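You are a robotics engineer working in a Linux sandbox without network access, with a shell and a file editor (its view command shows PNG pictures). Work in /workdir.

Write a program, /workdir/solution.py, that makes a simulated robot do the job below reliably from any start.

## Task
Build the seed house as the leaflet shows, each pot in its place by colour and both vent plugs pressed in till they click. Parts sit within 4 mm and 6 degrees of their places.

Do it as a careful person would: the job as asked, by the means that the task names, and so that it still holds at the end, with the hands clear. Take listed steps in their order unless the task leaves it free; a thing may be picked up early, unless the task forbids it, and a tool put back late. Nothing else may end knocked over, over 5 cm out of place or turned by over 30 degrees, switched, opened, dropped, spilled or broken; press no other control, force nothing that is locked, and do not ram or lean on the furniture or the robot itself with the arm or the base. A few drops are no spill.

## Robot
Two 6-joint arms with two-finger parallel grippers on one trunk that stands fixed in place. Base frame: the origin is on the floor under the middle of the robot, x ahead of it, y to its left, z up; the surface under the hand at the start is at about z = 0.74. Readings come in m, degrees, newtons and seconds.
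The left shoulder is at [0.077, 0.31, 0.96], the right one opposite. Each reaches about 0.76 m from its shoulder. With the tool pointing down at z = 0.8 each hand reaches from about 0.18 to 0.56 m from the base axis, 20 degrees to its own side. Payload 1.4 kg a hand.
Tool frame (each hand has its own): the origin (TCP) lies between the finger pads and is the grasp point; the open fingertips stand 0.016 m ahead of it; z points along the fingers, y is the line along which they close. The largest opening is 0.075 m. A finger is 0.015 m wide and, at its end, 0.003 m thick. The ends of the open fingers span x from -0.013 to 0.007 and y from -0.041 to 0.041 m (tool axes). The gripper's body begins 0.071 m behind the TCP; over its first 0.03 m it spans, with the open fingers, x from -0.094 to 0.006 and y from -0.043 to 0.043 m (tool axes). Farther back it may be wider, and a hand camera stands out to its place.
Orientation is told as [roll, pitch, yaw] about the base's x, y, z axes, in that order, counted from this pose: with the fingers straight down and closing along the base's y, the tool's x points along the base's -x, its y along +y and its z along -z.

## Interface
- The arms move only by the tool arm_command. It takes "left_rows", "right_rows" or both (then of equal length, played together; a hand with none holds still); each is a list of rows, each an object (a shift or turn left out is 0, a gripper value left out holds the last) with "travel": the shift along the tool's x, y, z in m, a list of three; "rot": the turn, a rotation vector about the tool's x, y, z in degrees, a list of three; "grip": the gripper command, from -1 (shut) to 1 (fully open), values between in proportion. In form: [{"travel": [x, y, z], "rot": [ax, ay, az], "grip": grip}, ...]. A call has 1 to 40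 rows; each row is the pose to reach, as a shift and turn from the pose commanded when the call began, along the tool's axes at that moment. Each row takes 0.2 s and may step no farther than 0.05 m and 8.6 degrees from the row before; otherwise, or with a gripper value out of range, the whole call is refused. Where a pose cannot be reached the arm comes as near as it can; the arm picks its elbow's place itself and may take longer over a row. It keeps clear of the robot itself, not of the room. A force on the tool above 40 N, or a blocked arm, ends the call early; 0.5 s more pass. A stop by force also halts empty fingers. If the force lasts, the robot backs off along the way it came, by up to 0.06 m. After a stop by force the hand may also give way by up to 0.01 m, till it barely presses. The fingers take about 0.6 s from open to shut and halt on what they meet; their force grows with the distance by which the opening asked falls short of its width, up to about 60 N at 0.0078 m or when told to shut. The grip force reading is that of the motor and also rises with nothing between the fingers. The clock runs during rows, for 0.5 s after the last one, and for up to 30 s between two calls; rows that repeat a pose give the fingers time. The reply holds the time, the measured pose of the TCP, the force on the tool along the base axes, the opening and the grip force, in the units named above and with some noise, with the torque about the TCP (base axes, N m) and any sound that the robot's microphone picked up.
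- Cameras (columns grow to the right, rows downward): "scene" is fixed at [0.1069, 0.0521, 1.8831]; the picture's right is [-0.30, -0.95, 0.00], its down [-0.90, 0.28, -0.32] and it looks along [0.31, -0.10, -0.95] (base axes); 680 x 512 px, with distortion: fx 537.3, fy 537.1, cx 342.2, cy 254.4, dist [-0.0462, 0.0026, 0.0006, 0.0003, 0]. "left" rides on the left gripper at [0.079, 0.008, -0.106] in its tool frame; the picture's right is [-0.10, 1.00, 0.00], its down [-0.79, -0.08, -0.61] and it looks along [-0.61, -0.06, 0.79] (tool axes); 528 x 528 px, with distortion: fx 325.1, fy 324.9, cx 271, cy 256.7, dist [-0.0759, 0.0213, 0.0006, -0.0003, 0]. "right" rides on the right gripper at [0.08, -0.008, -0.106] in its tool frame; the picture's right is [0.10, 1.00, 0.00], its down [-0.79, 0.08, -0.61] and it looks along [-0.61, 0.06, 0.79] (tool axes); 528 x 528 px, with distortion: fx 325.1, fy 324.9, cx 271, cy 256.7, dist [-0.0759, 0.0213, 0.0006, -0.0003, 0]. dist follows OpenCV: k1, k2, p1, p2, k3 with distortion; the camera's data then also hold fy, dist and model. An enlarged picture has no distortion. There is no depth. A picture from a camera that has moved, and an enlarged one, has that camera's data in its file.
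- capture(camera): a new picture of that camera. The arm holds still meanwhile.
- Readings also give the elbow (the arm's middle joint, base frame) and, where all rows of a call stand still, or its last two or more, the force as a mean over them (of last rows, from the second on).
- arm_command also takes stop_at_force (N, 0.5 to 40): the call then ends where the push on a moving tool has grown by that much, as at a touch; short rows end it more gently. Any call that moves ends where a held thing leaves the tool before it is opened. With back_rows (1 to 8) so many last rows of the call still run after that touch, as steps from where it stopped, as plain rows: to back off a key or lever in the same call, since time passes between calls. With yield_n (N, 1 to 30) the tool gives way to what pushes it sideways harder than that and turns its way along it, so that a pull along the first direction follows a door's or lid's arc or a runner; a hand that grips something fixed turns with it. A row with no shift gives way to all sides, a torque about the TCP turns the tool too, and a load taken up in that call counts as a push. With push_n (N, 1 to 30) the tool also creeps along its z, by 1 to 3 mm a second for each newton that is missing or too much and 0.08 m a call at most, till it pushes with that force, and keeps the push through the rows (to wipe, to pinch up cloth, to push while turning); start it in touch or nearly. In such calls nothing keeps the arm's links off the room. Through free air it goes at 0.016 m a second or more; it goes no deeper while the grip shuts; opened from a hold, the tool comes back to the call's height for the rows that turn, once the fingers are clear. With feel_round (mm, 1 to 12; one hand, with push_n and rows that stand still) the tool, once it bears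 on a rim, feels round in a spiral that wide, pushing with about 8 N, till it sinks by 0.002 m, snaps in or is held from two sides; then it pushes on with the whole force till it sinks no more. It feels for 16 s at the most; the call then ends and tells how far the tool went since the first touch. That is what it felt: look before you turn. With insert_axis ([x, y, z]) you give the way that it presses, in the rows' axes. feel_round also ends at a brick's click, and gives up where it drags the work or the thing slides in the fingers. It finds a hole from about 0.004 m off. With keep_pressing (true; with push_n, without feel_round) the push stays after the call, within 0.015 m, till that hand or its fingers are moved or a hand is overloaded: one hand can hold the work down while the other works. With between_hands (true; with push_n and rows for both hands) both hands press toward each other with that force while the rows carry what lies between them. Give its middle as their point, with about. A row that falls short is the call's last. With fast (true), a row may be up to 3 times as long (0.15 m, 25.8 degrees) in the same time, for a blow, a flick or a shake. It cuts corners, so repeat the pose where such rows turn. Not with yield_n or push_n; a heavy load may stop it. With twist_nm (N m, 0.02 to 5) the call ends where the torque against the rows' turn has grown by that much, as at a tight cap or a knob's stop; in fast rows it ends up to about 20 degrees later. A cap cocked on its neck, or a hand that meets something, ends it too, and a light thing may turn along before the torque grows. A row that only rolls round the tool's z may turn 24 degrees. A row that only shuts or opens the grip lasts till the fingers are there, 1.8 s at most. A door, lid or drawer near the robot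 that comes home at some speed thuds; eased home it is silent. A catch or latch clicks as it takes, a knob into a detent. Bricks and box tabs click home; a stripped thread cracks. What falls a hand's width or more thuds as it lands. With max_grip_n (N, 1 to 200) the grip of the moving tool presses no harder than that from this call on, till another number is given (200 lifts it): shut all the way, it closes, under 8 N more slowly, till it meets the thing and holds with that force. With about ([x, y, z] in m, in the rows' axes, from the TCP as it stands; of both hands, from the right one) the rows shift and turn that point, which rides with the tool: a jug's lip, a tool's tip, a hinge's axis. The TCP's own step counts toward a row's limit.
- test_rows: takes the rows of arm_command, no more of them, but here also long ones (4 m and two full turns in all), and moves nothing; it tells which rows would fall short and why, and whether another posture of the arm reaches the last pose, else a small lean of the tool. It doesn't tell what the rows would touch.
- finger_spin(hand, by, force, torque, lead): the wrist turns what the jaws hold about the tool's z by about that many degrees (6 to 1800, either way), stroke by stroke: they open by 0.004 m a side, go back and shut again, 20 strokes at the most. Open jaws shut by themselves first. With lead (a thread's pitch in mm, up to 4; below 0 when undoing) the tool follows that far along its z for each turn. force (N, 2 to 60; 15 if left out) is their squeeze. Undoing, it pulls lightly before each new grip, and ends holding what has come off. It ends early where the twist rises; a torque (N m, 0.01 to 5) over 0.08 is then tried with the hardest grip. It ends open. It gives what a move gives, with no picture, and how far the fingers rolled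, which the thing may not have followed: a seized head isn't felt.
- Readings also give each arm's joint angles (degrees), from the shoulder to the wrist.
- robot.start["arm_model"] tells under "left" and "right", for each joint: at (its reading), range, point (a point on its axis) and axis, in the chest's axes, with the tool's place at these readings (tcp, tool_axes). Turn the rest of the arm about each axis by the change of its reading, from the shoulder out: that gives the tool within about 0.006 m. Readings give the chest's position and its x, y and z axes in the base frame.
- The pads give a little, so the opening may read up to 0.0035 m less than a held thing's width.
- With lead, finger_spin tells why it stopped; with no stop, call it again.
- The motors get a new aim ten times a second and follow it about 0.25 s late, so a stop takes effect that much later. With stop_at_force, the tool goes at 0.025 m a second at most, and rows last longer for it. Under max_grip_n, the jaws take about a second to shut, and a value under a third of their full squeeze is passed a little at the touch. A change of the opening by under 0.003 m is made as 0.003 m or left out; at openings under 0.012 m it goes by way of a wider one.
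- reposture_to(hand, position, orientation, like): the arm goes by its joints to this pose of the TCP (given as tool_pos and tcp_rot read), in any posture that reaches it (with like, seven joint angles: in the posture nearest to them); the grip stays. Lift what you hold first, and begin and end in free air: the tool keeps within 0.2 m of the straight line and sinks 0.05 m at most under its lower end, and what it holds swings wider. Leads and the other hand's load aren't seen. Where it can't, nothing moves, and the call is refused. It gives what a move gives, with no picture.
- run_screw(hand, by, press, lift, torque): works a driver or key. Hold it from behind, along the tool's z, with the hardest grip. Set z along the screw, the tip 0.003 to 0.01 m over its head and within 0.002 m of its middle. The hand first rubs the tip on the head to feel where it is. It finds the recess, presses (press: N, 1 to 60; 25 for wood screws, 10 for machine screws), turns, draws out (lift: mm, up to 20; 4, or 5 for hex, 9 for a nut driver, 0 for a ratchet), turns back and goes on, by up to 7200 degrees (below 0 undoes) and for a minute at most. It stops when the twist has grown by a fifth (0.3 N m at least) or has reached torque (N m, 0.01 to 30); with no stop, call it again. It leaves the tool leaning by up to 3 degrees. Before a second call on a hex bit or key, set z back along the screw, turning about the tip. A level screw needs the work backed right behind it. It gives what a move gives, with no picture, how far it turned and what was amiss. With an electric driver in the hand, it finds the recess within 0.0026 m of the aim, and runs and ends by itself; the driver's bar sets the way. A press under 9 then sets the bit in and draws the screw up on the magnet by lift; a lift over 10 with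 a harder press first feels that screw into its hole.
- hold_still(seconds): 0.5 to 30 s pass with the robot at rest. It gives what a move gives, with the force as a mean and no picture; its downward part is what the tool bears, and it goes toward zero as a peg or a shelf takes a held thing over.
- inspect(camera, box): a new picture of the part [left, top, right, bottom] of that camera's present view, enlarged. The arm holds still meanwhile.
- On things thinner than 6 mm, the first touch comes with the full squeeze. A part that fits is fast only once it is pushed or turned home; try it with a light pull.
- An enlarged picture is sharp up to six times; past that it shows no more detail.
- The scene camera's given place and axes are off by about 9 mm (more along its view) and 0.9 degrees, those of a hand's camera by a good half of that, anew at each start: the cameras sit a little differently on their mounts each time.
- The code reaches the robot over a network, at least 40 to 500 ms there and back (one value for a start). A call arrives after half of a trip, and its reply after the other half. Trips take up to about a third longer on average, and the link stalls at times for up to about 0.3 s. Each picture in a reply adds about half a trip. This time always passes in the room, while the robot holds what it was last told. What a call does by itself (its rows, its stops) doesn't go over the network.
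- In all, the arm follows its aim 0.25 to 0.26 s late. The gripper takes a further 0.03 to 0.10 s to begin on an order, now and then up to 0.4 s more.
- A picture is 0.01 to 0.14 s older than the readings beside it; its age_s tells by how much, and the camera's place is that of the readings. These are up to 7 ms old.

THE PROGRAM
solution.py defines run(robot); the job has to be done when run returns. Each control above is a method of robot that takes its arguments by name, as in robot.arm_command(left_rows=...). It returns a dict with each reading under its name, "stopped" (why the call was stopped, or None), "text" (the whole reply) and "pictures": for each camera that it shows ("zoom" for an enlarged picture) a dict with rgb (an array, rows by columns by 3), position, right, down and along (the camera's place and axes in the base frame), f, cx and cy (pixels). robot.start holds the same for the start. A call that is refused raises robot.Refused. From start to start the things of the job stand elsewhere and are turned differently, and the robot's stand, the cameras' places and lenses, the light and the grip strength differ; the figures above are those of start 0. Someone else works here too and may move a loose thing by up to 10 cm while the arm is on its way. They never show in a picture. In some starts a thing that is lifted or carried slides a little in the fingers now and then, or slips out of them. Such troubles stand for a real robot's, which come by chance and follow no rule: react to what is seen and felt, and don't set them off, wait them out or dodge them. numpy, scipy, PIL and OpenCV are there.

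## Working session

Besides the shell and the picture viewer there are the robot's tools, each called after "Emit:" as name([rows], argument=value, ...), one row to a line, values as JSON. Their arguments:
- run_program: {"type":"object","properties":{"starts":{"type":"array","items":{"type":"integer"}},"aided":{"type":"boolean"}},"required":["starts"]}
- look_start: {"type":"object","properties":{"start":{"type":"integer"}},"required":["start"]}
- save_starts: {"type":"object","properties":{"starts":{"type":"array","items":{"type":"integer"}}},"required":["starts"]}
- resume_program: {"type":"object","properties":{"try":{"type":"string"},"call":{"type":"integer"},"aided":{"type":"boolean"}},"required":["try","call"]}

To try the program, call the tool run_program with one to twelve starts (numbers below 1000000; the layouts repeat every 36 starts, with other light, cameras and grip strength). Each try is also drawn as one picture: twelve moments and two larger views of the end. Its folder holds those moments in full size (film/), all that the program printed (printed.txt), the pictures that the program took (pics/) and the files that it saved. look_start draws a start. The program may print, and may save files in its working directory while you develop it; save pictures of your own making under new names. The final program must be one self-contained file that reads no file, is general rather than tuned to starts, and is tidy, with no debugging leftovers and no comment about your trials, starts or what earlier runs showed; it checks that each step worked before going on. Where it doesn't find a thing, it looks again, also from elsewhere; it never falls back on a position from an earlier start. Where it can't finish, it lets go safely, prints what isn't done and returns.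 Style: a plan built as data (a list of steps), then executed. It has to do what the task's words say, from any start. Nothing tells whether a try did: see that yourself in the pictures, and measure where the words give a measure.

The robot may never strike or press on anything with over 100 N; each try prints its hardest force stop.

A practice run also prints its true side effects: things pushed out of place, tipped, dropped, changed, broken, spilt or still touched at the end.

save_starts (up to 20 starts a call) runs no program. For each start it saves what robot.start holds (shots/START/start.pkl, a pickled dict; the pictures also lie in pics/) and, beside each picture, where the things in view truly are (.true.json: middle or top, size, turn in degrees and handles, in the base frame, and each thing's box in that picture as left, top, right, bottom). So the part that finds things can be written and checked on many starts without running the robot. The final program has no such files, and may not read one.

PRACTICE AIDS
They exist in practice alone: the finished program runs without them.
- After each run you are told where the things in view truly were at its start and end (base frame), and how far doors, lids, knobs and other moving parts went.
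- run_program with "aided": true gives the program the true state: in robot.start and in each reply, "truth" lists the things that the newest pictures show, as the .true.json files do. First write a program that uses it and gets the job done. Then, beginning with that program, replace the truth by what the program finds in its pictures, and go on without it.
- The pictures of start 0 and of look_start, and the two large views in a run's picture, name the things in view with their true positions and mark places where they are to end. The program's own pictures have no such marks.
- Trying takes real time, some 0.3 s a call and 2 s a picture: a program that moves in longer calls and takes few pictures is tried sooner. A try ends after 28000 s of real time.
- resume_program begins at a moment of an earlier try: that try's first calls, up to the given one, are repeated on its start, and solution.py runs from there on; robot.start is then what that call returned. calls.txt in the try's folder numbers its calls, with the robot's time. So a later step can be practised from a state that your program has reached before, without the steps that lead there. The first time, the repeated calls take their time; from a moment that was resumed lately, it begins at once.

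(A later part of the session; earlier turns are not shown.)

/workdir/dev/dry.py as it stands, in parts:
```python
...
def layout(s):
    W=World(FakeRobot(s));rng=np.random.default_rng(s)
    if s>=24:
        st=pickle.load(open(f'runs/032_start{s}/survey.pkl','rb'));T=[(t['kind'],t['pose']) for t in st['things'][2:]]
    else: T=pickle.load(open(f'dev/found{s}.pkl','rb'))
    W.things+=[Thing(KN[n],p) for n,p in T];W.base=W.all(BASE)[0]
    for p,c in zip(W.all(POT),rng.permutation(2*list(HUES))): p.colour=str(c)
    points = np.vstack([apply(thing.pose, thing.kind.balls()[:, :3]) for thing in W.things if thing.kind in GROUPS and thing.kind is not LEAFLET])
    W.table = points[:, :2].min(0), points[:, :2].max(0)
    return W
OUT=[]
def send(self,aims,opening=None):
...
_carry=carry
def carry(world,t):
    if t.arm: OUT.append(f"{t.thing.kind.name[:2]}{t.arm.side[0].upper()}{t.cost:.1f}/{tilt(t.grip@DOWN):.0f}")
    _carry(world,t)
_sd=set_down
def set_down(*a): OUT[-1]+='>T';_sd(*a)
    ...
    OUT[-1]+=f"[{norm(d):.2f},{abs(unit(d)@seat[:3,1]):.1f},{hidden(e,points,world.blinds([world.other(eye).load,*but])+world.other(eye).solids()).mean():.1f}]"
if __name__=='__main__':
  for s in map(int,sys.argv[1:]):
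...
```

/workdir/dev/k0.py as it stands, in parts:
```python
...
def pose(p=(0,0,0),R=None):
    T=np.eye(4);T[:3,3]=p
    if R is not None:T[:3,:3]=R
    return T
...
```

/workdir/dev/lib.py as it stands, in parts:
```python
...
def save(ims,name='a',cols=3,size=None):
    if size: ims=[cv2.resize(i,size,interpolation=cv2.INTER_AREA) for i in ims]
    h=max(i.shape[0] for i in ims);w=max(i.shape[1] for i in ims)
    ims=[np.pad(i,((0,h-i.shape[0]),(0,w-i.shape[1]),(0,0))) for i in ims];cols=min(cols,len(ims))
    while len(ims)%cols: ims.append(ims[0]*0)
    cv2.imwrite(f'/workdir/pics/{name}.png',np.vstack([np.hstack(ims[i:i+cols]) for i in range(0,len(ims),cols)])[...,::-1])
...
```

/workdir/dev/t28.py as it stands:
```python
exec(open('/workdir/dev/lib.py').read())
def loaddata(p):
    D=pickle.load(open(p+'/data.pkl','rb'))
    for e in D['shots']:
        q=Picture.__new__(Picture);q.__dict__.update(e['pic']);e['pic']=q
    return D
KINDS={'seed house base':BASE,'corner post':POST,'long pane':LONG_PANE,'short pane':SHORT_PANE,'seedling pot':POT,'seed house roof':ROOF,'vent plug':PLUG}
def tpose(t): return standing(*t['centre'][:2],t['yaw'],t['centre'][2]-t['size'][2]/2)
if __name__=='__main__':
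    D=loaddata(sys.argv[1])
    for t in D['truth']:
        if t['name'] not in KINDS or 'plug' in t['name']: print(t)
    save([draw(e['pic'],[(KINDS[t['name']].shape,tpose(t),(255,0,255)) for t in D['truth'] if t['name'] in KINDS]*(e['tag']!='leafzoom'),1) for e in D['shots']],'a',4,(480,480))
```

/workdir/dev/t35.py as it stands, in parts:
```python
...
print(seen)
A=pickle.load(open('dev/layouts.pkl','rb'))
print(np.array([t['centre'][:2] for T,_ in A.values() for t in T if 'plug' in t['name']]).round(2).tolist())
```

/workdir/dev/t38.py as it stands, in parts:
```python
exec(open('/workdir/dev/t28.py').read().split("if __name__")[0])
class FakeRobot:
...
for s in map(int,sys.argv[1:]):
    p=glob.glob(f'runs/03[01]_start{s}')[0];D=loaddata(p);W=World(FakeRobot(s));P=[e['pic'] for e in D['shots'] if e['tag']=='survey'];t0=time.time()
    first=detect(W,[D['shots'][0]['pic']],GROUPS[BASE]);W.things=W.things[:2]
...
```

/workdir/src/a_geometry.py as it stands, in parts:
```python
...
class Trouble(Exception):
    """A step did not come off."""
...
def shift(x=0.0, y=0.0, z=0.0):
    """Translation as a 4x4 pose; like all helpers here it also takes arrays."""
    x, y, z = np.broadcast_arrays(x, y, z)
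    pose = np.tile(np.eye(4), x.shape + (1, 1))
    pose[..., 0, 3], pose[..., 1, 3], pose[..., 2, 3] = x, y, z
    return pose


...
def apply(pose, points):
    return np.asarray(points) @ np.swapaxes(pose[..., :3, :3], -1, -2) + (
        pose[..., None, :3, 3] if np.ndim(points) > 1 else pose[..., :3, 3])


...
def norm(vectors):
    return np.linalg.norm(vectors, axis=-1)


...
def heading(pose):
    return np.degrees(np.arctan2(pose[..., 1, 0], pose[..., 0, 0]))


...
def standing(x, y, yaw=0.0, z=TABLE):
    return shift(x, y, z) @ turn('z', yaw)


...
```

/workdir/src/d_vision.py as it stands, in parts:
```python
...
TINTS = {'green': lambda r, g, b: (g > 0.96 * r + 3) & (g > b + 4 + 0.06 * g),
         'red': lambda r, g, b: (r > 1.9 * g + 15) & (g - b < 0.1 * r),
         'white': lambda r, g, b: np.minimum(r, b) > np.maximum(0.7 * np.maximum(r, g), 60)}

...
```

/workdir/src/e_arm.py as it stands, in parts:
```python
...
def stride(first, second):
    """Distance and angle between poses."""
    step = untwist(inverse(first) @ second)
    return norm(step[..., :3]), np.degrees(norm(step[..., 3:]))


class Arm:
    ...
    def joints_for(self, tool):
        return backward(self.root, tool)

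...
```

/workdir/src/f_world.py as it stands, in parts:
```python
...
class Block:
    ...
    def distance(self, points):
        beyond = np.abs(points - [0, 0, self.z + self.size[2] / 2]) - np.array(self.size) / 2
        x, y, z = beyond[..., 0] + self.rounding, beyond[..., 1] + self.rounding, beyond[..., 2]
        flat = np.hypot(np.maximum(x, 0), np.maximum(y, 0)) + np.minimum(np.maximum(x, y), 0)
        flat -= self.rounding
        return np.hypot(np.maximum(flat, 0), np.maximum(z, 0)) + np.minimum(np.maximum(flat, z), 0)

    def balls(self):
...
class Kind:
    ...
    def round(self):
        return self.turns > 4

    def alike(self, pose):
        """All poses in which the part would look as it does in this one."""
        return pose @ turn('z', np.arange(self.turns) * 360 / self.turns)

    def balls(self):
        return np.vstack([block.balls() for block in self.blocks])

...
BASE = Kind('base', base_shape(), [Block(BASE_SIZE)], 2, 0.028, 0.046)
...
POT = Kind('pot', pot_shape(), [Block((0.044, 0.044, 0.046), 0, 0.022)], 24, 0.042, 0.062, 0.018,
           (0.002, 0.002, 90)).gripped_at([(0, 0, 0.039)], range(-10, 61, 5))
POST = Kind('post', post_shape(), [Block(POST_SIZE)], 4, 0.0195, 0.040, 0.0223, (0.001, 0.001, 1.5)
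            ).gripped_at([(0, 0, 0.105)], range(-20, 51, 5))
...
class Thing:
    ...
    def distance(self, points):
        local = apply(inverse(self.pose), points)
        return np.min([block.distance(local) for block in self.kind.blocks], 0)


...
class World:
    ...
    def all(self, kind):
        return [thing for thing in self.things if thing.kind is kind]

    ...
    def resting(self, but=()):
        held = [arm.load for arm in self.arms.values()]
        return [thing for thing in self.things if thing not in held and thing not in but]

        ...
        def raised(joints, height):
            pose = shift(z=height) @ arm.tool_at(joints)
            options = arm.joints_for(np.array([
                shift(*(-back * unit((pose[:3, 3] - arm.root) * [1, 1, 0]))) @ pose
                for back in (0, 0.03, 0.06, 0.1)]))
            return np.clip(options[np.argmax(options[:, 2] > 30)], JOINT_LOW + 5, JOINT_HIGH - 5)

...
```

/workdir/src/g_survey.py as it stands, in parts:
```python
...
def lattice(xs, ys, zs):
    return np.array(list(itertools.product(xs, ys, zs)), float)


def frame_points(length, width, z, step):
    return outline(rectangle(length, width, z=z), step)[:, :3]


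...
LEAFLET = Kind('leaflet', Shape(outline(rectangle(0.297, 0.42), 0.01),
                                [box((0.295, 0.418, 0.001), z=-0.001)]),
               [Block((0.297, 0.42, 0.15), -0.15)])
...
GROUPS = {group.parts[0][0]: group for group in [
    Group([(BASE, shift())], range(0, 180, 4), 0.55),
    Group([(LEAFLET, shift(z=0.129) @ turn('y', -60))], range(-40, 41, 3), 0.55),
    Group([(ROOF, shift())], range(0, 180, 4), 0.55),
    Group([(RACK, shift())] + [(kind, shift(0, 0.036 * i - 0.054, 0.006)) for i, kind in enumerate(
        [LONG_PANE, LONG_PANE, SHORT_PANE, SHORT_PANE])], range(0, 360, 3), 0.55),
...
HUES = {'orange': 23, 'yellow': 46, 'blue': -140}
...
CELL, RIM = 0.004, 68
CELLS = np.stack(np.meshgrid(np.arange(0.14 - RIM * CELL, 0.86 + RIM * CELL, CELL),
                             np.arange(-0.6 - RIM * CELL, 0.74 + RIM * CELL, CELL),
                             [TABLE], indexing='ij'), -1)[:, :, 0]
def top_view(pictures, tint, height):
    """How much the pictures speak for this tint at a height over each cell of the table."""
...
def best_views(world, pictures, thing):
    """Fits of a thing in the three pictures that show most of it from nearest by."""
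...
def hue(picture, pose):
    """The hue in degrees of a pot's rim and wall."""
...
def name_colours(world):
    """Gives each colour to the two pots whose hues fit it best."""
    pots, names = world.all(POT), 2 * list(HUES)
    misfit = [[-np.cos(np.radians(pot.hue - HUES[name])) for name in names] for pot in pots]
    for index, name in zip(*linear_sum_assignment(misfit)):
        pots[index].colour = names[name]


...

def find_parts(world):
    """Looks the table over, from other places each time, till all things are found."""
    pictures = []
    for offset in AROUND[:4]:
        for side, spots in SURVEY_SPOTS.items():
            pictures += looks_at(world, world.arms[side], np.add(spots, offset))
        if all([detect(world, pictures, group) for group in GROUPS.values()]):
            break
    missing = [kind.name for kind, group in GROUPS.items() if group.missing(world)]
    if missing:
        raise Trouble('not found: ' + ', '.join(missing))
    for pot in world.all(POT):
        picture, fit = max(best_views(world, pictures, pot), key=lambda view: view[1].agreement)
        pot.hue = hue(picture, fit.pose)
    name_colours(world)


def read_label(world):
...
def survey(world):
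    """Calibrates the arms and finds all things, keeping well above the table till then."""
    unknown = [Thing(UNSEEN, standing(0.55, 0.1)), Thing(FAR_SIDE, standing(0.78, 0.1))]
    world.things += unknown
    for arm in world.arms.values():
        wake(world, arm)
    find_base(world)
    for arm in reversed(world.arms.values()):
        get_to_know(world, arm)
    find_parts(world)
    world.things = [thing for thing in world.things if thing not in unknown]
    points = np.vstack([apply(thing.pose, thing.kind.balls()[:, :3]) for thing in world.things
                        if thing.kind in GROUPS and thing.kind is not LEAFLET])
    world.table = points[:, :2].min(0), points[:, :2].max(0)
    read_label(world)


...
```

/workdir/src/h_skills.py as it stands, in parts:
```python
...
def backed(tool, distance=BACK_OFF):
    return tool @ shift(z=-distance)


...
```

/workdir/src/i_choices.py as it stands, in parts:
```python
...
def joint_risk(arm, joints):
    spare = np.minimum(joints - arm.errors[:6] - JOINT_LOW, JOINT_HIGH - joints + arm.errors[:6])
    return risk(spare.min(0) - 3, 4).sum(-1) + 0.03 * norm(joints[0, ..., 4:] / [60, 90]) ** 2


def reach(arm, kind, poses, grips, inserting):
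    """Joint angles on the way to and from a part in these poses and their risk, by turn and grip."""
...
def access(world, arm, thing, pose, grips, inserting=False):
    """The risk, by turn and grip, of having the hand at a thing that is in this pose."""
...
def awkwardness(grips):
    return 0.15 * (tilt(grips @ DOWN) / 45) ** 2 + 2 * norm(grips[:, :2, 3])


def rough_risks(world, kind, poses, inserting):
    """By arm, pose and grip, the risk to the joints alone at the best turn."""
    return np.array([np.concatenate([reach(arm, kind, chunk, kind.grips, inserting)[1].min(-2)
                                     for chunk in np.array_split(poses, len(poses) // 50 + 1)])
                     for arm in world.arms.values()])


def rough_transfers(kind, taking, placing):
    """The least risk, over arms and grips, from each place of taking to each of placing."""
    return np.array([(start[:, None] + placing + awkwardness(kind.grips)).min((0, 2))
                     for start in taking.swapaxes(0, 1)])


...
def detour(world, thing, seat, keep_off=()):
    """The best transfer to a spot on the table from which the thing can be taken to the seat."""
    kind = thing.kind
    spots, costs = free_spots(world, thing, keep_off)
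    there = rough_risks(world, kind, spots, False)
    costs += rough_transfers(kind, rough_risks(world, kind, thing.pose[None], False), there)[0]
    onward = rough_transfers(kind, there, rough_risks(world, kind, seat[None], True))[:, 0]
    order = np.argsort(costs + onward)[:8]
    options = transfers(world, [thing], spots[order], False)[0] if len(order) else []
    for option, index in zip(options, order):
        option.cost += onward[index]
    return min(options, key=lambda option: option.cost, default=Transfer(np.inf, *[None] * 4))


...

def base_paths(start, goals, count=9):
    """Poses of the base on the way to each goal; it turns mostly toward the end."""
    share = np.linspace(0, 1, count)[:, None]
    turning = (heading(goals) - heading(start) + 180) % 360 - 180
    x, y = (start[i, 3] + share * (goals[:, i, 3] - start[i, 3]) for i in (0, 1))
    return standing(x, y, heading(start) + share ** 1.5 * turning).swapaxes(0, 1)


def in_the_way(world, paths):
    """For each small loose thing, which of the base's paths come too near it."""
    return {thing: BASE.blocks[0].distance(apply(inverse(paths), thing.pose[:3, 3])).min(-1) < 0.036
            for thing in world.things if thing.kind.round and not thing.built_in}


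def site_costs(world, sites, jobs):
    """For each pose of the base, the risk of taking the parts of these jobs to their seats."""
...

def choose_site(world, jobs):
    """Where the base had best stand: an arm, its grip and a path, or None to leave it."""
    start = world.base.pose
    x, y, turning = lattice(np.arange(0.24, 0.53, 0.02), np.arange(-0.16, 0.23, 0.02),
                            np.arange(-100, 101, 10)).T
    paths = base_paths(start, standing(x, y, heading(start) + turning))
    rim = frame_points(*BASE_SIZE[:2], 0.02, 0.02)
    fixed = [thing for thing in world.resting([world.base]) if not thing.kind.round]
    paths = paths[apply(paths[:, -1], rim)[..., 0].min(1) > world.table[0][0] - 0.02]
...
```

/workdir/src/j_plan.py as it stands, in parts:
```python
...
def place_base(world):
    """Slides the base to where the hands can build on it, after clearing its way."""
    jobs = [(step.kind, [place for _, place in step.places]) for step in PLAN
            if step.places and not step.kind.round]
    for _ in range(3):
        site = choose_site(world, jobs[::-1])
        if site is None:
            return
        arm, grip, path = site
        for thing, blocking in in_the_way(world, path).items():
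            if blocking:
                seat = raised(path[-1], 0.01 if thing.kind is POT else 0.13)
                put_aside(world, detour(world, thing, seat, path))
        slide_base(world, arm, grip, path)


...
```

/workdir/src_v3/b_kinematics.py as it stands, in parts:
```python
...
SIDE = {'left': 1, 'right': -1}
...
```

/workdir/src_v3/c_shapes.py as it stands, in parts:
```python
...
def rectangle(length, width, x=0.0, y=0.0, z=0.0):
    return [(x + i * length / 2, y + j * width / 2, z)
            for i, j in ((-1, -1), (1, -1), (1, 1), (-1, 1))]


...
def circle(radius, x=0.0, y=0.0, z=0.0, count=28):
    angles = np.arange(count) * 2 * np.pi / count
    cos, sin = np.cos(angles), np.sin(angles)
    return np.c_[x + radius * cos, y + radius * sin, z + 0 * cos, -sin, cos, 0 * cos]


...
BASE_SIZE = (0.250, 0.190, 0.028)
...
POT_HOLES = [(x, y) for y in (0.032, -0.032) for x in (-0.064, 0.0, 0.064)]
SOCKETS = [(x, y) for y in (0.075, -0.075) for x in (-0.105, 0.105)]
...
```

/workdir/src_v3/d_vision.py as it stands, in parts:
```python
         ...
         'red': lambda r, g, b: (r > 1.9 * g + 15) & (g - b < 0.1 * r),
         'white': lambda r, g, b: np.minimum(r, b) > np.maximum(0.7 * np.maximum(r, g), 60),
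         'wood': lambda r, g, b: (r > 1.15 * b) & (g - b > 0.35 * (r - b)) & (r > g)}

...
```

```bash
cat /tmp/a1 /tmp/a2 | sed -E 's/ p[ol][LR]0\.[0-5]\/[0-9]+ / /g;s/ p[ol][LR]0\.[0-5]\/[0-9]+ / /g'; ps aux | grep dry | head
```

```text
1 poL0.0/0>T poL0.0/10>T poR0.1/20>T BASEL(0.46,0.05,91)>(0.34,0.08,91) t7 poL0.2/0 poR0.1/25 loR0.2/40[0.31,0.3,0.0] loR0.1/20[0.27,0.4,0.0] shR0.1/20[0.30,0.3,0.0] shL0.1/35[0.31,0.3,0.0] roL0.0/10[0.48,0.3,0.2] t15
2 poL0.0/0>T BASEL(0.49,0.03,87)>(0.36,0.06,77) t7 poL0.3/5 poR0.1/25 loR0.1/35[0.33,0.4,0.0] loR0.1/20[0.31,0.3,0.0] shR0.1/20[0.28,0.2,0.0] shL0.1/35[0.34,0.4,0.0] roL0.1/10[0.46,0.1,0.1] t15
3 poL0.0/0>T BASER(0.52,0.07,4)>(0.40,0.04,94) t2 poL0.3/10 poR0.1/20 loR0.1/25[0.24,0.2,0.0] loR0.4/45[0.26,0.3,0.0] shR0.1/25[0.29,0.3,0.0] shR1.4/45[0.34,0.3,0.0] roL0.1/20[0.46,0.7,0.1] t10
4 BASEL(0.41,0.04,98)>(0.34,0.06,78) t8 poL0.3/10 poR0.1/25 loR0.1/30[0.25,0.3,0.0] loR0.1/20[0.33,0.3,0.1] shR0.1/20[0.30,0.3,0.0] shL0.1/30[0.38,0.4,0.0] roL0.0/10[0.48,0.4,0.2] t16
5 poL0.0/0>T BASEL(0.47,0.00,90)>(0.36,-0.00,90) t5 poL0.3/0 poR0.0/20 loR0.1/35[0.27,0.3,0.0] loR0.0/15[0.29,0.3,0.0] shR0.2/40[0.34,0.3,0.0] shR0.0/15[0.24,0.5,0.1] roL0.0/15[0.46,0.5,0.1] t12
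6 BASEL(0.44,0.01,90)>(0.36,-0.00,100) t4 poL0.3/0 poR0.0/10 loR0.3/40[0.29,0.4,0.0] loR0.1/15[0.32,0.3,0.0] shR0.1/35[0.35,0.3,0.0] shR0.0/15[0.28,0.3,0.1] roL0.1/15[0.46,0.7,0.1] t12
7 t2 poR0.4/25 poR0.0/15 loR0.3/45[0.29,0.3,0.0] loR0.1/20[0.31,0.3,0.0] shR0.2/40[0.32,0.3,0.0] shR0.0/15[0.32,0.3,0.0] roL0.1/30[0.44,0.7,0.1] plL0.7/50 t10
8 BASEL(0.43,0.07,-1)>(0.38,0.08,-1) t3 poL0.2/0 poR0.6/50 loR0.1/25[0.32,0.3,0.0] loL0.3/40[0.36,0.3,0.0] shR0.1/20[0.22,0.3,0.0] shL0.2/45[0.29,0.3,0.0] roL0.0/10[0.48,0.8,0.1] t11
9 poL0.0/0>T BASEL(0.42,0.09,92)>(0.32,0.10,92) t5 poL0.2/0 poR0.1/25 loR0.2/40[0.27,0.3,0.0] loR0.1/20[0.26,0.3,0.0] shR0.1/20[0.39,0.4,0.0] shL0.5/45[0.27,0.4,0.1] roL0.0/10[0.47,0.2,0.1] t12
10 poR0.0/0>T BASER(0.50,-0.07,10)>(0.36,-0.08,90) t5 poL0.4/25 poR0.0/15 loR0.1/30[0.33,0.3,0.0] loR0.0/15[0.29,0.3,0.0] shR0.1/25[0.27,0.3,0.0] shR0.0/15[0.32,0.3,0.0] roL0.1/20[0.34,0.9,0.5] t14
11 poL0.0/0>T BASEL(0.51,0.09,92)>(0.36,0.08,92) t4 poL0.3/0 poR0.0/15 loR0.1/20[0.27,0.3,0.0] loR0.3/45[0.26,0.3,0.0] shR0.1/20[0.25,0.3,0.0] shL0.1/35[0.36,0.3,0.0] roL0.0/15[0.46,0.5,0.1] t12
12 t3 poL0.3/0 poLinf/10 !!! row of pots: no hand can take the part to its place t6
13 t2 poL0.3/0 poR0.0/10 loR0.2/40[0.27,0.3,0.0] loR0.1/20[0.30,0.3,0.0] shR0.1/20[0.29,0.4,0.0] shL0.2/25[0.33,0.5,0.0] roL0.0/15[0.49,0.6,0.1] t8
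14 poL0.0/5>T BASEL(0.43,-0.01,96)>(0.30,-0.00,96) t5 poL0.3/0 poR0.0/10 loR0.1/25[0.27,0.3,0.0] loR0.0/15[0.26,0.2,0.0] shR0.1/30[0.28,0.3,0.0] shR0.0/15[0.34,0.4,0.0] roL0.0/15[0.46,0.7,0.4] t12
15 t0 poL0.4/45 poR0.1/40 poR0.2/20>T loR0.3/40[0.29,0.3,0.0] loLinf/25 !!!ong panes in: no hand can take the part to its place t4
16 BASEL(0.50,-0.01,164)>(0.40,-0.02,174) t3 poL0.3/0 poR0.0/20 loR0.2/35[0.37,0.3,0.0] loR0.1/20[0.31,0.3,0.0] shR0.3/45[0.23,0.3,0.1] shR0.0/15[0.25,0.3,0.0] roL0.1/20[0.46,0.8,0.1] t10
17 t3 poL0.2/0 poR0.0/5 loR0.1/25[0.27,0.5,0.0] loR0.0/15[0.37,0.4,0.0] shR0.1/25[0.23,0.2,0.0] shR0.0/10[0.27,0.3,0.0] roL0.1/15[0.37,0.9,0.1] t11
18 t1 poL0.4/15 poR0.0/20 poR0.0/10>T poR0.1/25>T loL0.2/35[0.24,0.2,0.0] loLinf/25 !!!ong panes in: no hand can take the part to its place t6
19 t0 poL0.2/0 poR0.1/40 poR0.1/20>T loL0.2/35[0.33,0.4,0.0] loL0.1/20[0.30,0.3,0.0] shL0.1/15[0.27,0.3,0.0] shLinf/25 !!!ort panes in: no hand can take the part to its place t7
20 t0 poL0.2/0 poR0.1/30 poR0.1/30>T loR0.2/35[0.30,0.3,0.0] loL0.2/35[0.40,0.3,0.0] shR0.1/30[0.22,0.4,0.0] shLinf/25 !!!ort panes in: no hand can take the part to its place t6
agent     6217  0.0  0.0   4320  2636 ?        S    01:29   0:00 grep dry
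```

```bash
cd /workdir; pkill -f dev/dry.py; cat > dev/top.py <<'E'
exec(open('/workdir/dev/dry.py').read().split("if __name__")[0])
def topview(W,txt='',extra=()):
    im=np.full((400,660,3),255,'u1');px=lambda p:np.int32(np.c_[(0.76-p[:,1])*500,(0.88-p[:,0])*500])
    cv2.polylines(im,[px(np.array([W.table[0],[W.table[0][0],W.table[1][1]],W.table[1],[W.table[1][0],W.table[0][1]]]))],1,(200,200,200))
    for t in W.things[2:]+list(extra):
        b=t.kind.blocks[0];pts=apply(t.pose,circle(b.rounding)[:,:3] if b.rounding else rectangle(*b.size[:2]))
        cv2.polylines(im,[px(pts)],1,{'base':(0,160,0),'plug':(255,0,0),'pot':(0,0,255)}.get(t.kind.name,(0,0,0)),1,cv2.LINE_AA)
    for h in SIDE: cv2.circle(im,px(np.array([[.08,.3*SIDE[h]]]))[0],5,(0,0,0))
    cv2.putText(im,txt,(5,20),0,.6,(0,0,0),2);return im
if __name__=='__main__':
    A=pickle.load(open('dev/layouts.pkl','rb'));ims=[]
    for s in map(int,sys.argv[1:]):
        W=layout(s);ims.append(topview(W,f'{s} near {W.table[0][0]:.2f} edge {np.nanmin(A[s][1]):.2f}'))
    save(ims,'a',2)
    print([(s,round(layout(s).table[0][0]-np.nanmin(A[s][1]),2)) for s in range(36)])
E
python3 dev/top.py 15 18 19 20 21 22 2>&1 | sed 's/np.float64//g'
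```

```text
[(0, (0.04)), (1, (0.05)), (2, (0.03)), (3, (0.05)), (4, (0.04)), (5, (0.05)), (6, (0.05)), (7, (0.01)), (8, (0.07)), (9, (0.06)), (10, (0.08)), (11, (0.01)), (12, (-0.04)), (13, (0.03)), (14, (0.04)), (15, (0.05)), (16, (0.06)), (17, (0.0)), (18, (0.08)), (19, (0.05)), (20, (0.09)), (21, (-0.1)), (22, (0.04)), (23, (0.07)), (24, (0.01)), (25, (-0.02)), (26, (0.02)), (27, (0.06)), (28, (0.05)), (29, (0.02)), (30, (0.03)), (31, (0.0)), (32, (0.02)), (33, (0.04)), (34, (0.05)), (35, (0.04))]
```

View /workdir/pics/a.png

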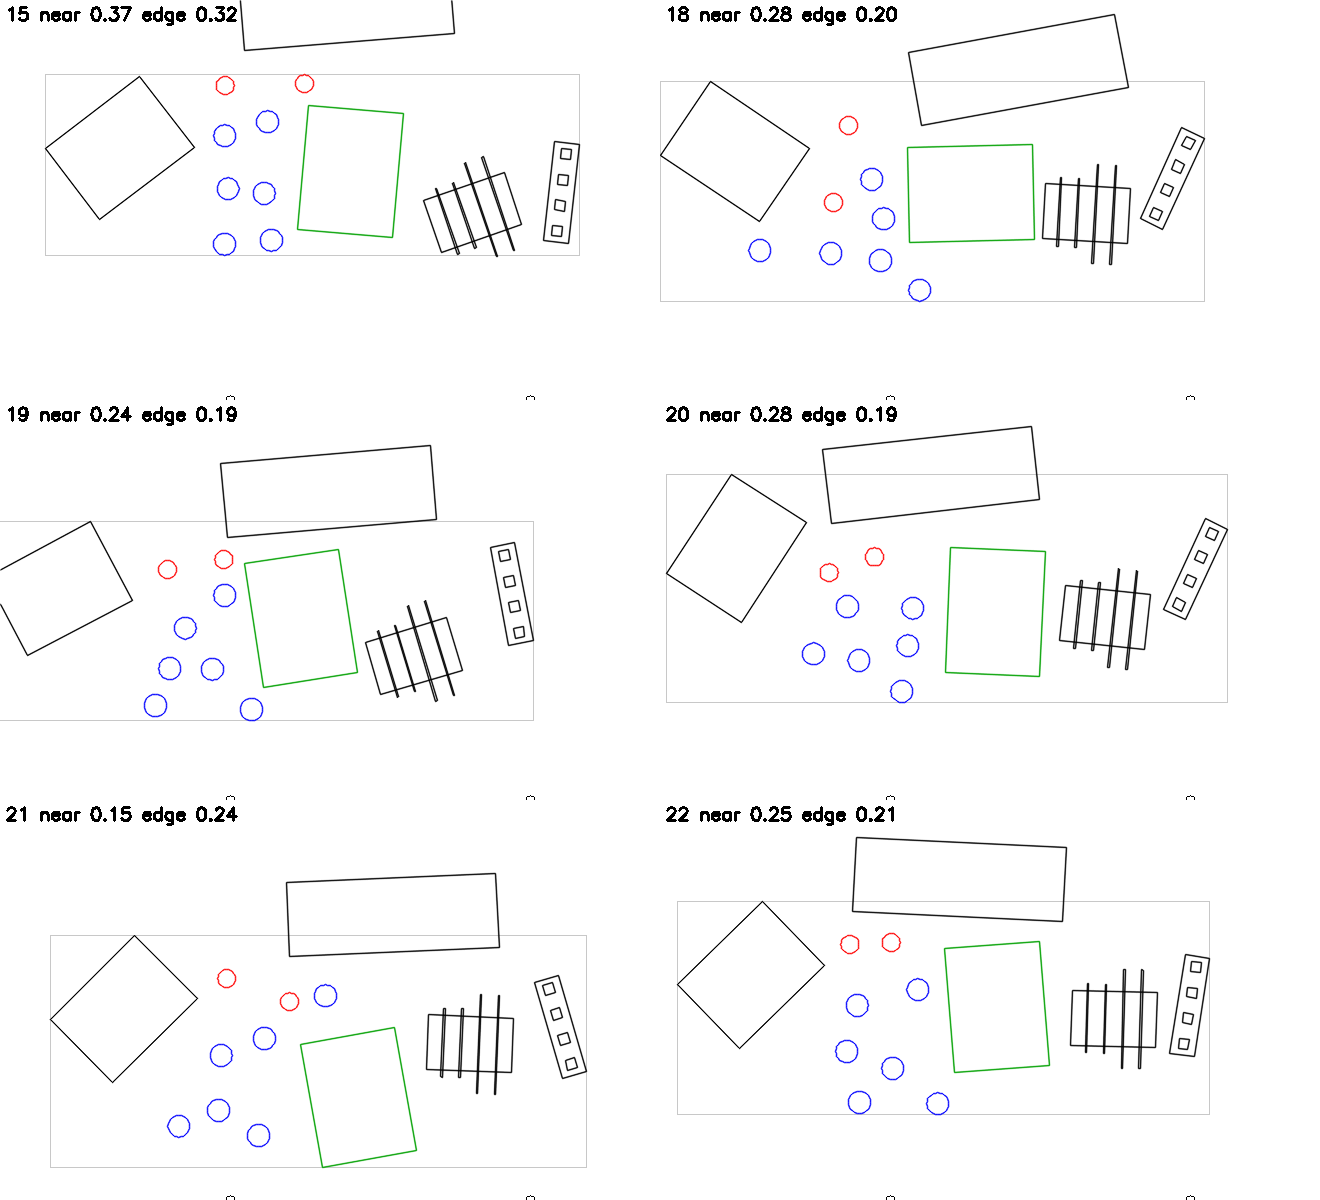

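```bash
cd /workdir; cat > dev/t39.py <<'E'
exec(open('/workdir/dev/t28.py').read().split("if __name__")[0])
TINTS['wood']=lambda r, g, b: (r > 1.15 * b) & (g - b > 0.35 * (r - b)) & (r > g)
A=pickle.load(open('dev/layouts.pkl','rb'));ims=[];E={}
for s in range(24):
    p=glob.glob(f'runs/03[01]_start{s}')[0];D=loaddata(p);P=[e['pic'] for e in D['shots'] if e['tag']=='survey']
    v=top_view(P,'wood',0);band=np.abs(CELLS[0,:,1]-.05)<.25
    rows=(v[:,band]>0).sum(1)-(v[:,band]<0).sum(1);xs=CELLS[:,0,0]
    edge=xs[np.argmin(np.cumsum((rows-5)*(xs<.45)))];E[s]=edge
    im=np.uint8(np.clip(128+100*v,0,255))[...,None].repeat(3,2);im[np.argmin(abs(xs-edge)),::4]=255,0,0
    im=im[45:200,RIM:-RIM][::-1,::-1].copy();cv2.putText(im,f'{s} {edge:.3f} {np.nanmin(A[s][1]):.2f}',(5,15),0,.5,(255,0,255),2);ims.append(im)
save(ims,'a',4);pickle.dump(E,open('dev/edges.pkl','wb'))
E
python3 dev/t39.py
```

```text
(no output)
```

View /workdir/pics/a.png

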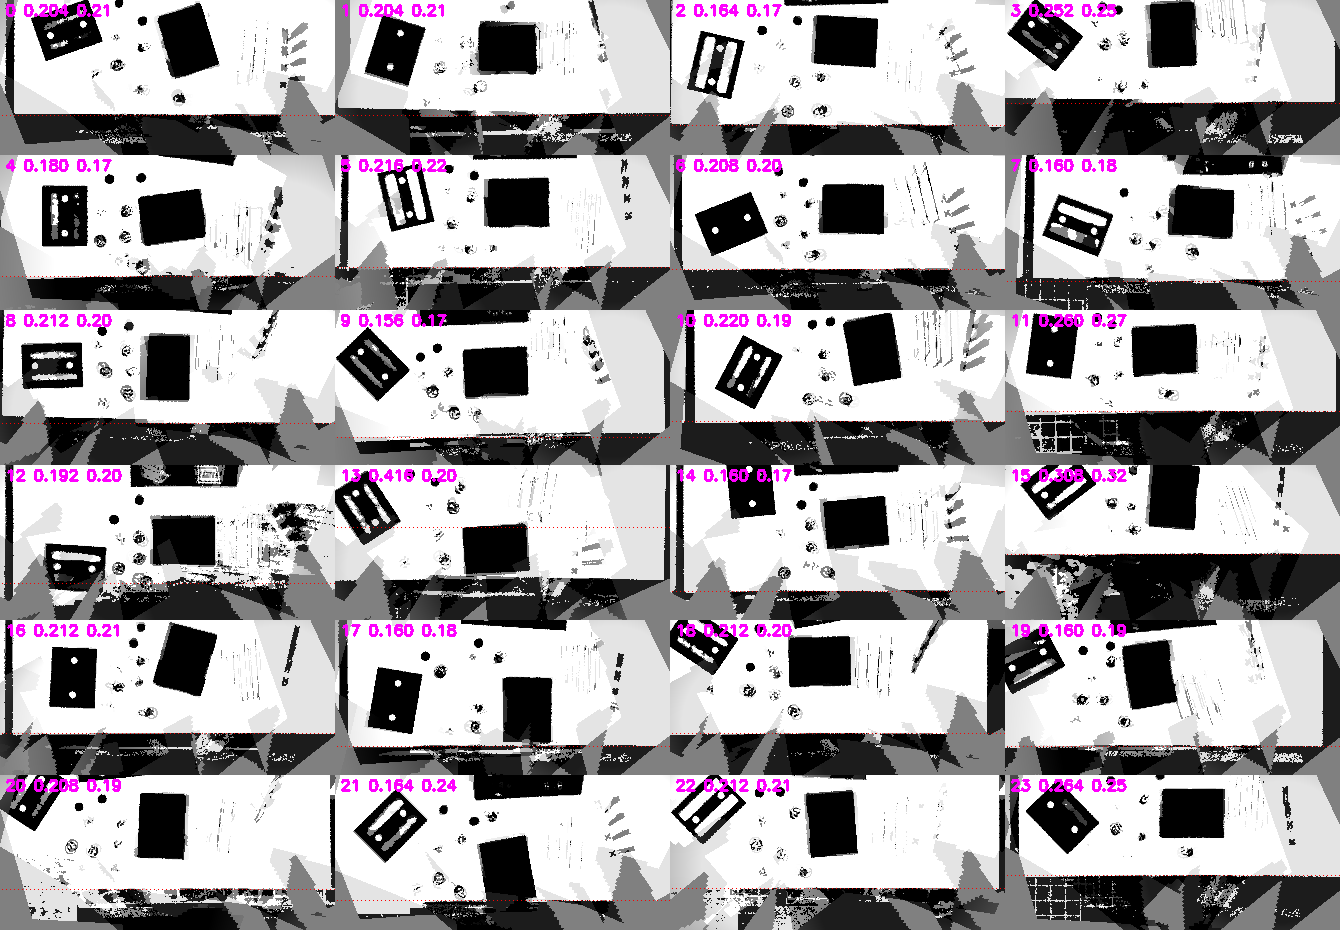

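```bash
cd /workdir; python3 - <<'E'
def sub(f,a,b,n=1):
    s=open(f).read();assert a in s,(f,a);open(f,'w').write(s.replace(a,b,n))
sub('src/d_vision.py',"np.maximum(r, g), 60)}","np.maximum(r, g), 60),\n         'wood': lambda r, g, b: (r > 1.15 * b) & (g - b > 0.35 * (r - b)) & (r > g)}")
f='src/g_survey.py'
sub(f,'''    for pot in world.all(POT):
        picture, fit = max(best_views(world, pictures, pot), key=lambda view: view[1].agreement)
        pot.hue = hue(picture, fit.pose)
    name_colours(world)
''','''    for pot in world.all(POT):
        picture, fit = max(best_views(world, pictures, pot), key=lambda view: view[1].agreement)
        pot.hue = hue(picture, fit.pose)
    name_colours(world)
    world.table = table_extent(world, pictures)
''')
sub(f,'''def find_parts(world):''','''def table_extent(world, pictures):
    """Two corners of what is surely table: as far as things stand and, in front, as wood shows."""
    points = np.vstack([apply(thing.pose, thing.kind.balls()[:, :3])[:, :2] for thing in world.things
                        if thing.kind in GROUPS and thing.kind is not LEAFLET])
    low, high = points.min(0), points.max(0)
    wood = top_view(pictures, 'wood', 0)[:, np.abs(CELLS[0, :, 1]) < 0.22]
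    votes = (wood > 0).sum(1) - 2 * (wood < 0).sum(1) - 5
    rows = np.flatnonzero(np.abs(CELLS[:, 0, 0] - low[0] + 0.05) < 0.052)[::-1]
    low[0] = CELLS[rows[np.argmax(np.cumsum(votes[rows]))], 0, 0]
    return low, high


def find_parts(world):''')
sub(f,'''    points = np.vstack([apply(thing.pose, thing.kind.balls()[:, :3]) for thing in world.things
                        if thing.kind in GROUPS and thing.kind is not LEAFLET])
    world.table = points[:, :2].min(0), points[:, :2].max(0)
''','')
f='src/i_choices.py'
s=open(f).read()
a=s.index('def base_paths');b=s.index('def in_the_way');c=s.index('def choose_site')
s=s[:a]+'''def base_paths(start, goal):
    """Paths of poses to the goal, turning either way, early or late, straight or in a bow."""
    share = np.linspace(0, 1, 10)
    paces = [share, share ** 3, 1 - (1 - share) ** 3]
    (x, y), (ahead, aside) = start[:2, 3], (goal - start)[:2, 3]
    turning = (heading(goal) - heading(start)) % 180
    return np.array([standing(x + ahead * x_pace, y + aside * y_pace + bow * np.sin(np.pi * share),
                              heading(start) + angle * yaw_pace)
                     for bow in (0, 0.03, 0.06) for angle in (turning, turning - 180) if abs(angle) < 125
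                     for x_pace, y_pace, yaw_pace in itertools.product(paces, repeat=3)])


'''+s[b:c]+'''def base_gaps(things, poses):
    """By thing and pose of the base, the distance between the two."""
    rim = apply(poses, frame_points(*BASE_SIZE[:2], 0.02, 0.02))
    return np.array([thing.distance(rim).min(-1) for thing in things])


def choose_slide(world, goal, fixed):
    """The cost and the arm, grip and path of the best way to slide the base to this pose."""
    paths = base_paths(world.base.pose, goal)
    gaps = base_gaps(fixed, paths)
    wanted = np.minimum(gaps[..., :1] + 0.002 * np.arange(paths.shape[1]) - 0.002, 0.012)
    paths = paths[(gaps > wanted).all((0, 2))]
    costs = 0.2 * sum(in_the_way(world, paths).values()) + sum(
        stride(paths[:, :-1], paths[:, 1:])[0].T) + np.ptp(np.unwrap(heading(paths), period=360), 1) / 500
    grips = (BASE.alike(np.eye(4))[:, None] @ BASE.grips).reshape(-1, 4, 4)
    loose = [thing for thing in world.things if thing not in fixed]
    best = np.inf, None
    for index, arm in itertools.product(np.argsort(costs)[:4], world.arms.values()):
        tools = paths[index][:, None] @ grips
        joints = arm.joints_for(np.concatenate([tools, backed(tools[[0, -1]])]))
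        risks = costs[index] + 0.5 * (joint_risk(arm, joints) + awkwardness(grips))
        for grip in np.argsort(risks)[:6]:
            if risks[grip] < best[0] and world.gaps(arm, joints[:, grip], BASE.opening, but=loose).min() > 0.01:
                best = risks[grip], (arm, grips[grip], paths[index])
    return best


def choose_site(world, jobs):
    """How the base had best be slid: an arm, its grip and a path, or None to leave it."""
    fixed = [thing for thing in world.resting([world.base]) if not thing.kind.round]
    sites = standing(*lattice(np.arange(0.26, 0.53, 0.015), np.arange(-0.16, 0.23, 0.02),
                              np.arange(0, 180, 10)).T)
    sites = np.concatenate([[world.base.pose], sites])
    overhang = world.table[0][0] - apply(sites, rectangle(*BASE_SIZE[:2]))[..., 0].min(1)
    gaps = base_gaps(fixed, sites)
    usable = (overhang < 0.025) & (gaps.min(0) > 0.012)
    usable[0] = True
    sites = sites[usable]
    costs = (site_costs(world, sites, jobs) + 40 * np.maximum(overhang[usable] + 0.005, 0)
             + 0.3 * np.exp(-gaps[:, usable] / 0.02).sum(0))
    best = costs[0], None
    for index in np.argsort(costs)[:150]:
        if costs[index] + 0.5 < best[0]:
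            cost, slide = choose_slide(world, sites[index], fixed)
            best = min(best, (costs[index] + 0.4 + cost, slide), key=lambda option: option[0])
    return best[1]


'''
s=s.replace('''    onward = rough_transfers(kind, there, rough_risks(world, kind, seat[None], True))[:, 0]
''','''    placing = np.array([access(world, arm, thing, seat, kind.grips, True).min(0, keepdims=True)
                        for arm in world.arms.values()])
    onward = rough_transfers(kind, there, placing)[:, 0]
''')
open(f,'w').write(s)
sub('src/j_plan.py',"raised(path[-1], 0.01 if thing.kind is POT else 0.13)","raised(path[-1], 0.05 if thing.kind is POT else 0.13)")
sub('dev/dry.py',"    return W\n","""    if s<24:
        E=pickle.load(open('dev/edges2.pkl','rb'));W.table[0][0]=E[s]
    else: W.table[0][0]=min(W.table[0][0],np.nanmin(pickle.load(open('dev/layouts.pkl','rb'))[s][1]))
    if s==12: W.things.remove(min(W.all(POT),key=lambda p:min(norm(p.pose[:3,3]-q.pose[:3,3]) for q in W.all(POT) if q is not p)));W.things.append(Thing(POT,standing(.3,.22),0,[c for c in HUES if sum(p.colour==c for p in W.all(POT))<2][0]))
    return W
""")
sub('dev/dry.py',"    _carry(world,t)\n","    if len(OUT)>40: raise Trouble('loop')\n    _carry(world,t)\n")
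E
cat > dev/t39.py <<'E'
exec(open('/workdir/dev/t28.py').read().split("if __name__")[0])
KN={v.name:v for v in list(globals().values()) if isinstance(v,Kind)};E={}
class W: pass
for s in range(24):
    p=glob.glob(f'runs/03[01]_start{s}')[0];D=loaddata(p);P=[e['pic'] for e in D['shots'] if e['tag']=='survey']
    W.things=[Thing(KN[n],p) for n,p in pickle.load(open(f'dev/found{s}.pkl','rb'))];E[s]=round(float(table_extent(W,P)[0][0]),3)
print(E);pickle.dump(E,open('dev/edges2.pkl','wb'))
E
python3 dev/t39.py
cat > dev/dryall.sh <<'E'
#!/bin/bash
cd /workdir; export OMP_NUM_THREADS=1 OPENBLAS_NUM_THREADS=1
echo "$@" | tr ' ' '\n' | timeout 560 xargs -P2 -n3 python3 dev/dry.py 2>&1 | sort -n | sed -E 's/ p[ol][LR]0\.[0-5]\/[0-9]+ / /g;s/ p[ol][LR]0\.[0-5]\/[0-9]+ / /g;s/ p[ol][LR]0\.[0-5]\/[0-9]+ / /g;s/\[0.[0-9]+,0.[0-9],0.[012]\]//g'
E
chmod +x dev/dryall.sh; dev/dryall.sh 12 15 $(seq 18 35)
```

```text
{0: 0.212, 1: 0.208, 2: 0.168, 3: 0.256, 4: 0.188, 5: 0.22, 6: 0.212, 7: 0.168, 8: 0.216, 9: 0.176, 10: 0.224, 11: 0.264, 12: 0.156, 13: 0.216, 14: 0.164, 15: 0.312, 16: 0.216, 17: 0.168, 18: 0.216, 19: 0.164, 20: 0.212, 21: 0.144, 22: 0.216, 23: 0.268}
12 t4 poLinf/10 !!! row of pots: no hand can take the part to its place t8
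15 t0 poR0.1/40 poR0.2/20>T loR0.3/40 loLinf/25 !!!ong panes in: no hand can take the part to its place t5
18 poL0.0/0>T BASEL(0.49,0.14,91)>(0.32,0.14,90) t5 poR0.1/35 loR0.1/25 loL0.2/35 shR0.1/25 shL0.0/20 roL0.1/35 t13
19 t0 poR0.1/40 poR0.1/20>T loL0.2/35 loL0.1/20 shL0.1/15 shLinf/25 !!!ort panes in: no hand can take the part to its place t8
20 t0 poR0.1/30 poR0.1/30>T loR0.2/35 loL0.2/35 shR0.1/30 shLinf/25 !!!ort panes in: no hand can take the part to its place t7
21 t4 poR0.0/10 poLinf/20 !!!heir sockets: no hand can take the part to its place t8
22 BASEL(0.47,0.09,4)>(0.37,0.06,10) t8 poR0.1/25 loR0.2/40 loR0.1/20 shL0.1/30 shR0.0/20 roL1.2/45 t18
23 poL0.0/5>T BASER(0.51,-0.02,90)>(0.38,-0.00,90) t8 poR0.0/15 loR0.2/40 loR0.1/20 shR0.2/45 shR0.0/15 roL0.0/15 t17
24 poL0.0/0>T BASEL(0.50,0.15,92)>(0.38,0.16,100) t16 poR0.0/10 loL0.1/25 loL0.1/15 shL0.1/20 shL0.0/10 roL0.0/10 t25
25 t4 poR0.1/25 loR0.1/25 loL0.3/45 shR0.1/25 shL0.2/35 roL0.0/10 t14
26 BASEL(0.47,0.04,-95)>(0.40,0.04,-100) t11 poR0.0/10 loR0.1/20 loR0.2/40 shR0.1/20 shL0.1/35 roL0.1/15 t21
27 poR0.0/10>T poL0.0/5>T BASER(0.55,-0.06,-92)>(0.32,-0.08,-80) t21 poR0.0/15 loR0.1/25 loR0.1/10 shR0.1/20 shR0.0/10 roL0.0/15 t31
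28 poL0.0/0>T BASEL(0.50,0.05,-98)>(0.34,0.04,-90) t14 poR0.0/15 loR0.1/35 loR0.1/15 shR0.1/15 shL0.1/35 roL0.1/20 t23
29 t4 poR0.0/10 loR0.2/40 loR0.1/20 shR0.1/15 shR0.4/45 roL0.1/15 plL0.6/50 t14
30 t8 poR0.0/15 loR0.1/20 loR0.3/45 shR0.1/20 shL0.2/45 roL0.1/20 plL1.0/45 t17
31 t6 poL0.6/5 loR0.1/25 loR0.0/15 shR0.6/45 shR0.0/15 roL0.1/25 t16
32 BASEL(0.46,0.10,-89)>(0.31,0.02,-90) t8 poR0.0/15 loR0.1/25 loR0.0/15 shR0.0/15 shR0.5/35 roL0.0/10 t17
33 BASER(0.41,0.10,-90)>(0.35,0.08,-150) t9 poR0.2/40 loR0.1/35 loR0.1/25 shL0.1/25 shR0.1/20 roL0.0/10 t18
34 poL0.0/0>T BASER(0.46,-0.00,-90)>(0.32,0.02,-90) t15 poR0.0/15 loR0.1/30 loR0.0/15 shR0.0/15 shR0.3/45 roL0.0/10 t23
35 BASEL(0.49,-0.01,164)>(0.34,-0.02,180) t15 poR0.0/10 loR0.1/30 loR0.0/15 shR0.1/35 shR0.0/15 roL0.1/20 t24
```

```bash
cd /workdir; cat > dev/t40.py <<'E'
exec(open('/workdir/dev/dry.py').read().split("if __name__")[0])
jobs = [(step.kind, [place for _, place in step.places]) for step in PLAN if step.places and not step.kind.round]
for s in (15,19,20):
    W=layout(s);fixed = [thing for thing in W.resting([W.base]) if not thing.kind.round]
    sites = standing(*lattice(np.arange(0.26, 0.53, 0.015), np.arange(-0.2, 0.33, 0.02),np.arange(0, 180, 10)).T)
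    overhang = W.table[0][0] - apply(sites, rectangle(*BASE_SIZE[:2]))[..., 0].min(1);gaps = base_gaps(fixed, sites)
    u=(overhang < 0.045) & (gaps.min(0) > 0.008);S=sites[u];C=np.array([site_costs(W,S,[j]) for j in jobs]);print(s,u.sum(),np.isfinite(C).sum(1),np.isfinite(C.sum(0)).sum())
    for i in np.argsort(np.minimum(C,9).sum(0))[:5]: print('  ',S[i,:2,3],heading(S[i]).round(),C[:,i].round(1),overhang[u][i].round(3),gaps[:,u][:,i].min().round(3),choose_slide(W,S[i],fixed)[0])
for s in (12,21):
    W=layout(s);print(s,W.base.pose[:2,3],heading(W.base.pose))
    for k,pl in((POT,[shift(x,y,.01) for x,y in POT_HOLES]),(POST,[shift(x,y,.0057) for x,y in SOCKETS])):
        for p in pl: print('  seat',k.name,(W.base.pose@p)[:2,3],[(access(W,a,W.all(k)[0],W.base.pose@p,k.grips,True).min().round(1),reach(a,k,W.base.pose@p,k.grips,True)[1].min().round(1)) for a in W.arms.values()])
    for t in W.all(POT): print('  pot',t.pose[:2,3],[(access(W,a,t,t.pose,POT.grips).min().round(1)) for a in W.arms.values()])
E
python3 dev/t40.py | sed 's/np.float64//g'
```

```text
15 2047 [142 335 136   0] 0
   [0.365 0.04 ] 90.0 [0.2 0.2 1.1 inf] 0.042 0.012 inf
   [0.395 0.02 ] 0.0 [0.2 0.2 1.2 inf] 0.042 0.014 0.17324017275397405
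   [ 0.47 -0.18] 20.0 [0.1 0.1 inf inf] -0.008 0.009 inf
   [0.41 0.02] 10.0 [0.2 0.2 inf inf] 0.042 0.024 0.17883165187828337
   [0.425 0.02 ] 20.0 [0.3 0.2 inf inf] 0.037 0.022 0.18456998652927104
19 2316 [ 153 2172 2113    0] 0
   [0.26 0.12] 10.0 [0.2 0.1 0.1 inf] 0.044 0.018 inf
   [0.275 0.12 ] 30.0 [0.2 0.2 0.1 inf] 0.045 0.02 0.4165688660104217
   [0.275 0.12 ] 10.0 [0.2 0.1 0.1 inf] 0.029 0.016 0.37655735360407255
   [0.29 0.12] 30.0 [0.3 0.2 0.1 inf] 0.03 0.011 inf
   [0.275 0.14 ] 50.0 [0.3 0.2 0.1 inf] 0.042 0.009 inf
20 3057 [ 369 2674 2519    0] 0
   [0.29 0.02] 80.0 [0.1 0.1 0.1 inf] 0.037 0.012 inf
   [ 0.275 -0.   ] 90.0 [0.2 0.1 0.1 inf] 0.032 0.012 inf
   [0.275 0.02 ] 90.0 [0.2 0.1 0.1 inf] 0.032 0.012 0.4184049397854881
   [0.29 0.04] 80.0 [0.1 0.1 0.1 inf] 0.037 0.015 0.36975253830261784
   [0.275 0.04 ] 90.0 [0.2 0.1 0.1 inf] 0.032 0.013 0.4041666088485421
12 [0.36  0.001] 90.39679123599707
  seat pot [ 0.328 -0.063] [((0.2), (0.0)), ((0.2), (0.0))]
  seat pot [0.328 0.001] [((0.2), (0.0)), ((0.2), (0.0))]
  seat pot [0.327 0.065] [((0.2), (0.0)), ((0.2), (0.0))]
  seat pot [ 0.392 -0.063] [((0.2), (0.0)), ((0.2), (0.0))]
  seat pot [0.392 0.001] [((0.2), (0.0)), ((0.2), (0.0))]
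  seat pot [0.391 0.065] [((0.2), (0.0)), ((0.2), (0.0))]
  seat post [ 0.285 -0.105] [((0.0), (0.0)), ((0.0), (0.0))]
  seat post [0.284 0.105] [((0.0), (0.0)), ((0.0), (0.0))]
  seat post [ 0.435 -0.104] [((0.0), (0.0)), ((0.0), (0.0))]
  seat post [0.434 0.106] [((0.0), (0.0)), ((0.0), (0.0))]
  pot [0.367 0.26 ] [(0.0), (0.0)]
  pot [0.204 0.158] [(0.1), (0.1)]
  pot [0.289 0.183] [(0.0), (0.0)]
  pot [0.253 0.258] [(0.0), (0.0)]
  pot [ 0.427 -0.233] [(inf), (inf)]
  pot [0.3  0.22] [(0.3), (0.5)]
21 [0.285 0.043] 10.201154560030874
  seat pot [0.216 0.063] [((0.3), (0.0)), ((0.3), (0.0))]
  seat pot [0.279 0.074] [((0.2), (0.0)), ((0.2), (0.0))]
  seat pot [0.342 0.086] [((0.2), (0.0)), ((0.2), (0.0))]
  seat pot [0.228 0.   ] [((0.2), (0.0)), ((0.2), (0.0))]
  seat pot [0.291 0.011] [((0.2), (0.0)), ((0.2), (0.0))]
  seat pot [0.354 0.023] [((0.2), (0.0)), ((0.2), (0.0))]
  seat post [0.168 0.098] [((inf), (0.0)), ((inf), (0.0))]
  seat post [0.375 0.135] [((0.0), (0.0)), ((0.0), (0.0))]
  seat post [ 0.195 -0.05 ] [((0.0), (0.0)), ((0.0), (0.0))]
  seat post [ 0.402 -0.012] [((0.0), (0.0)), ((0.0), (0.0))]
  pot [0.488 0.109] [(0.0), (0.0)]
  pot [0.403 0.231] [(0.0), (0.0)]
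  pot [0.228 0.402] [(0.0), (inf)]
  pot [0.369 0.318] [(0.0), (0.0)]
  pot [0.259 0.323] [(0.0), (0.0)]
  pot [0.209 0.243] [(0.1), (0.3)]
```

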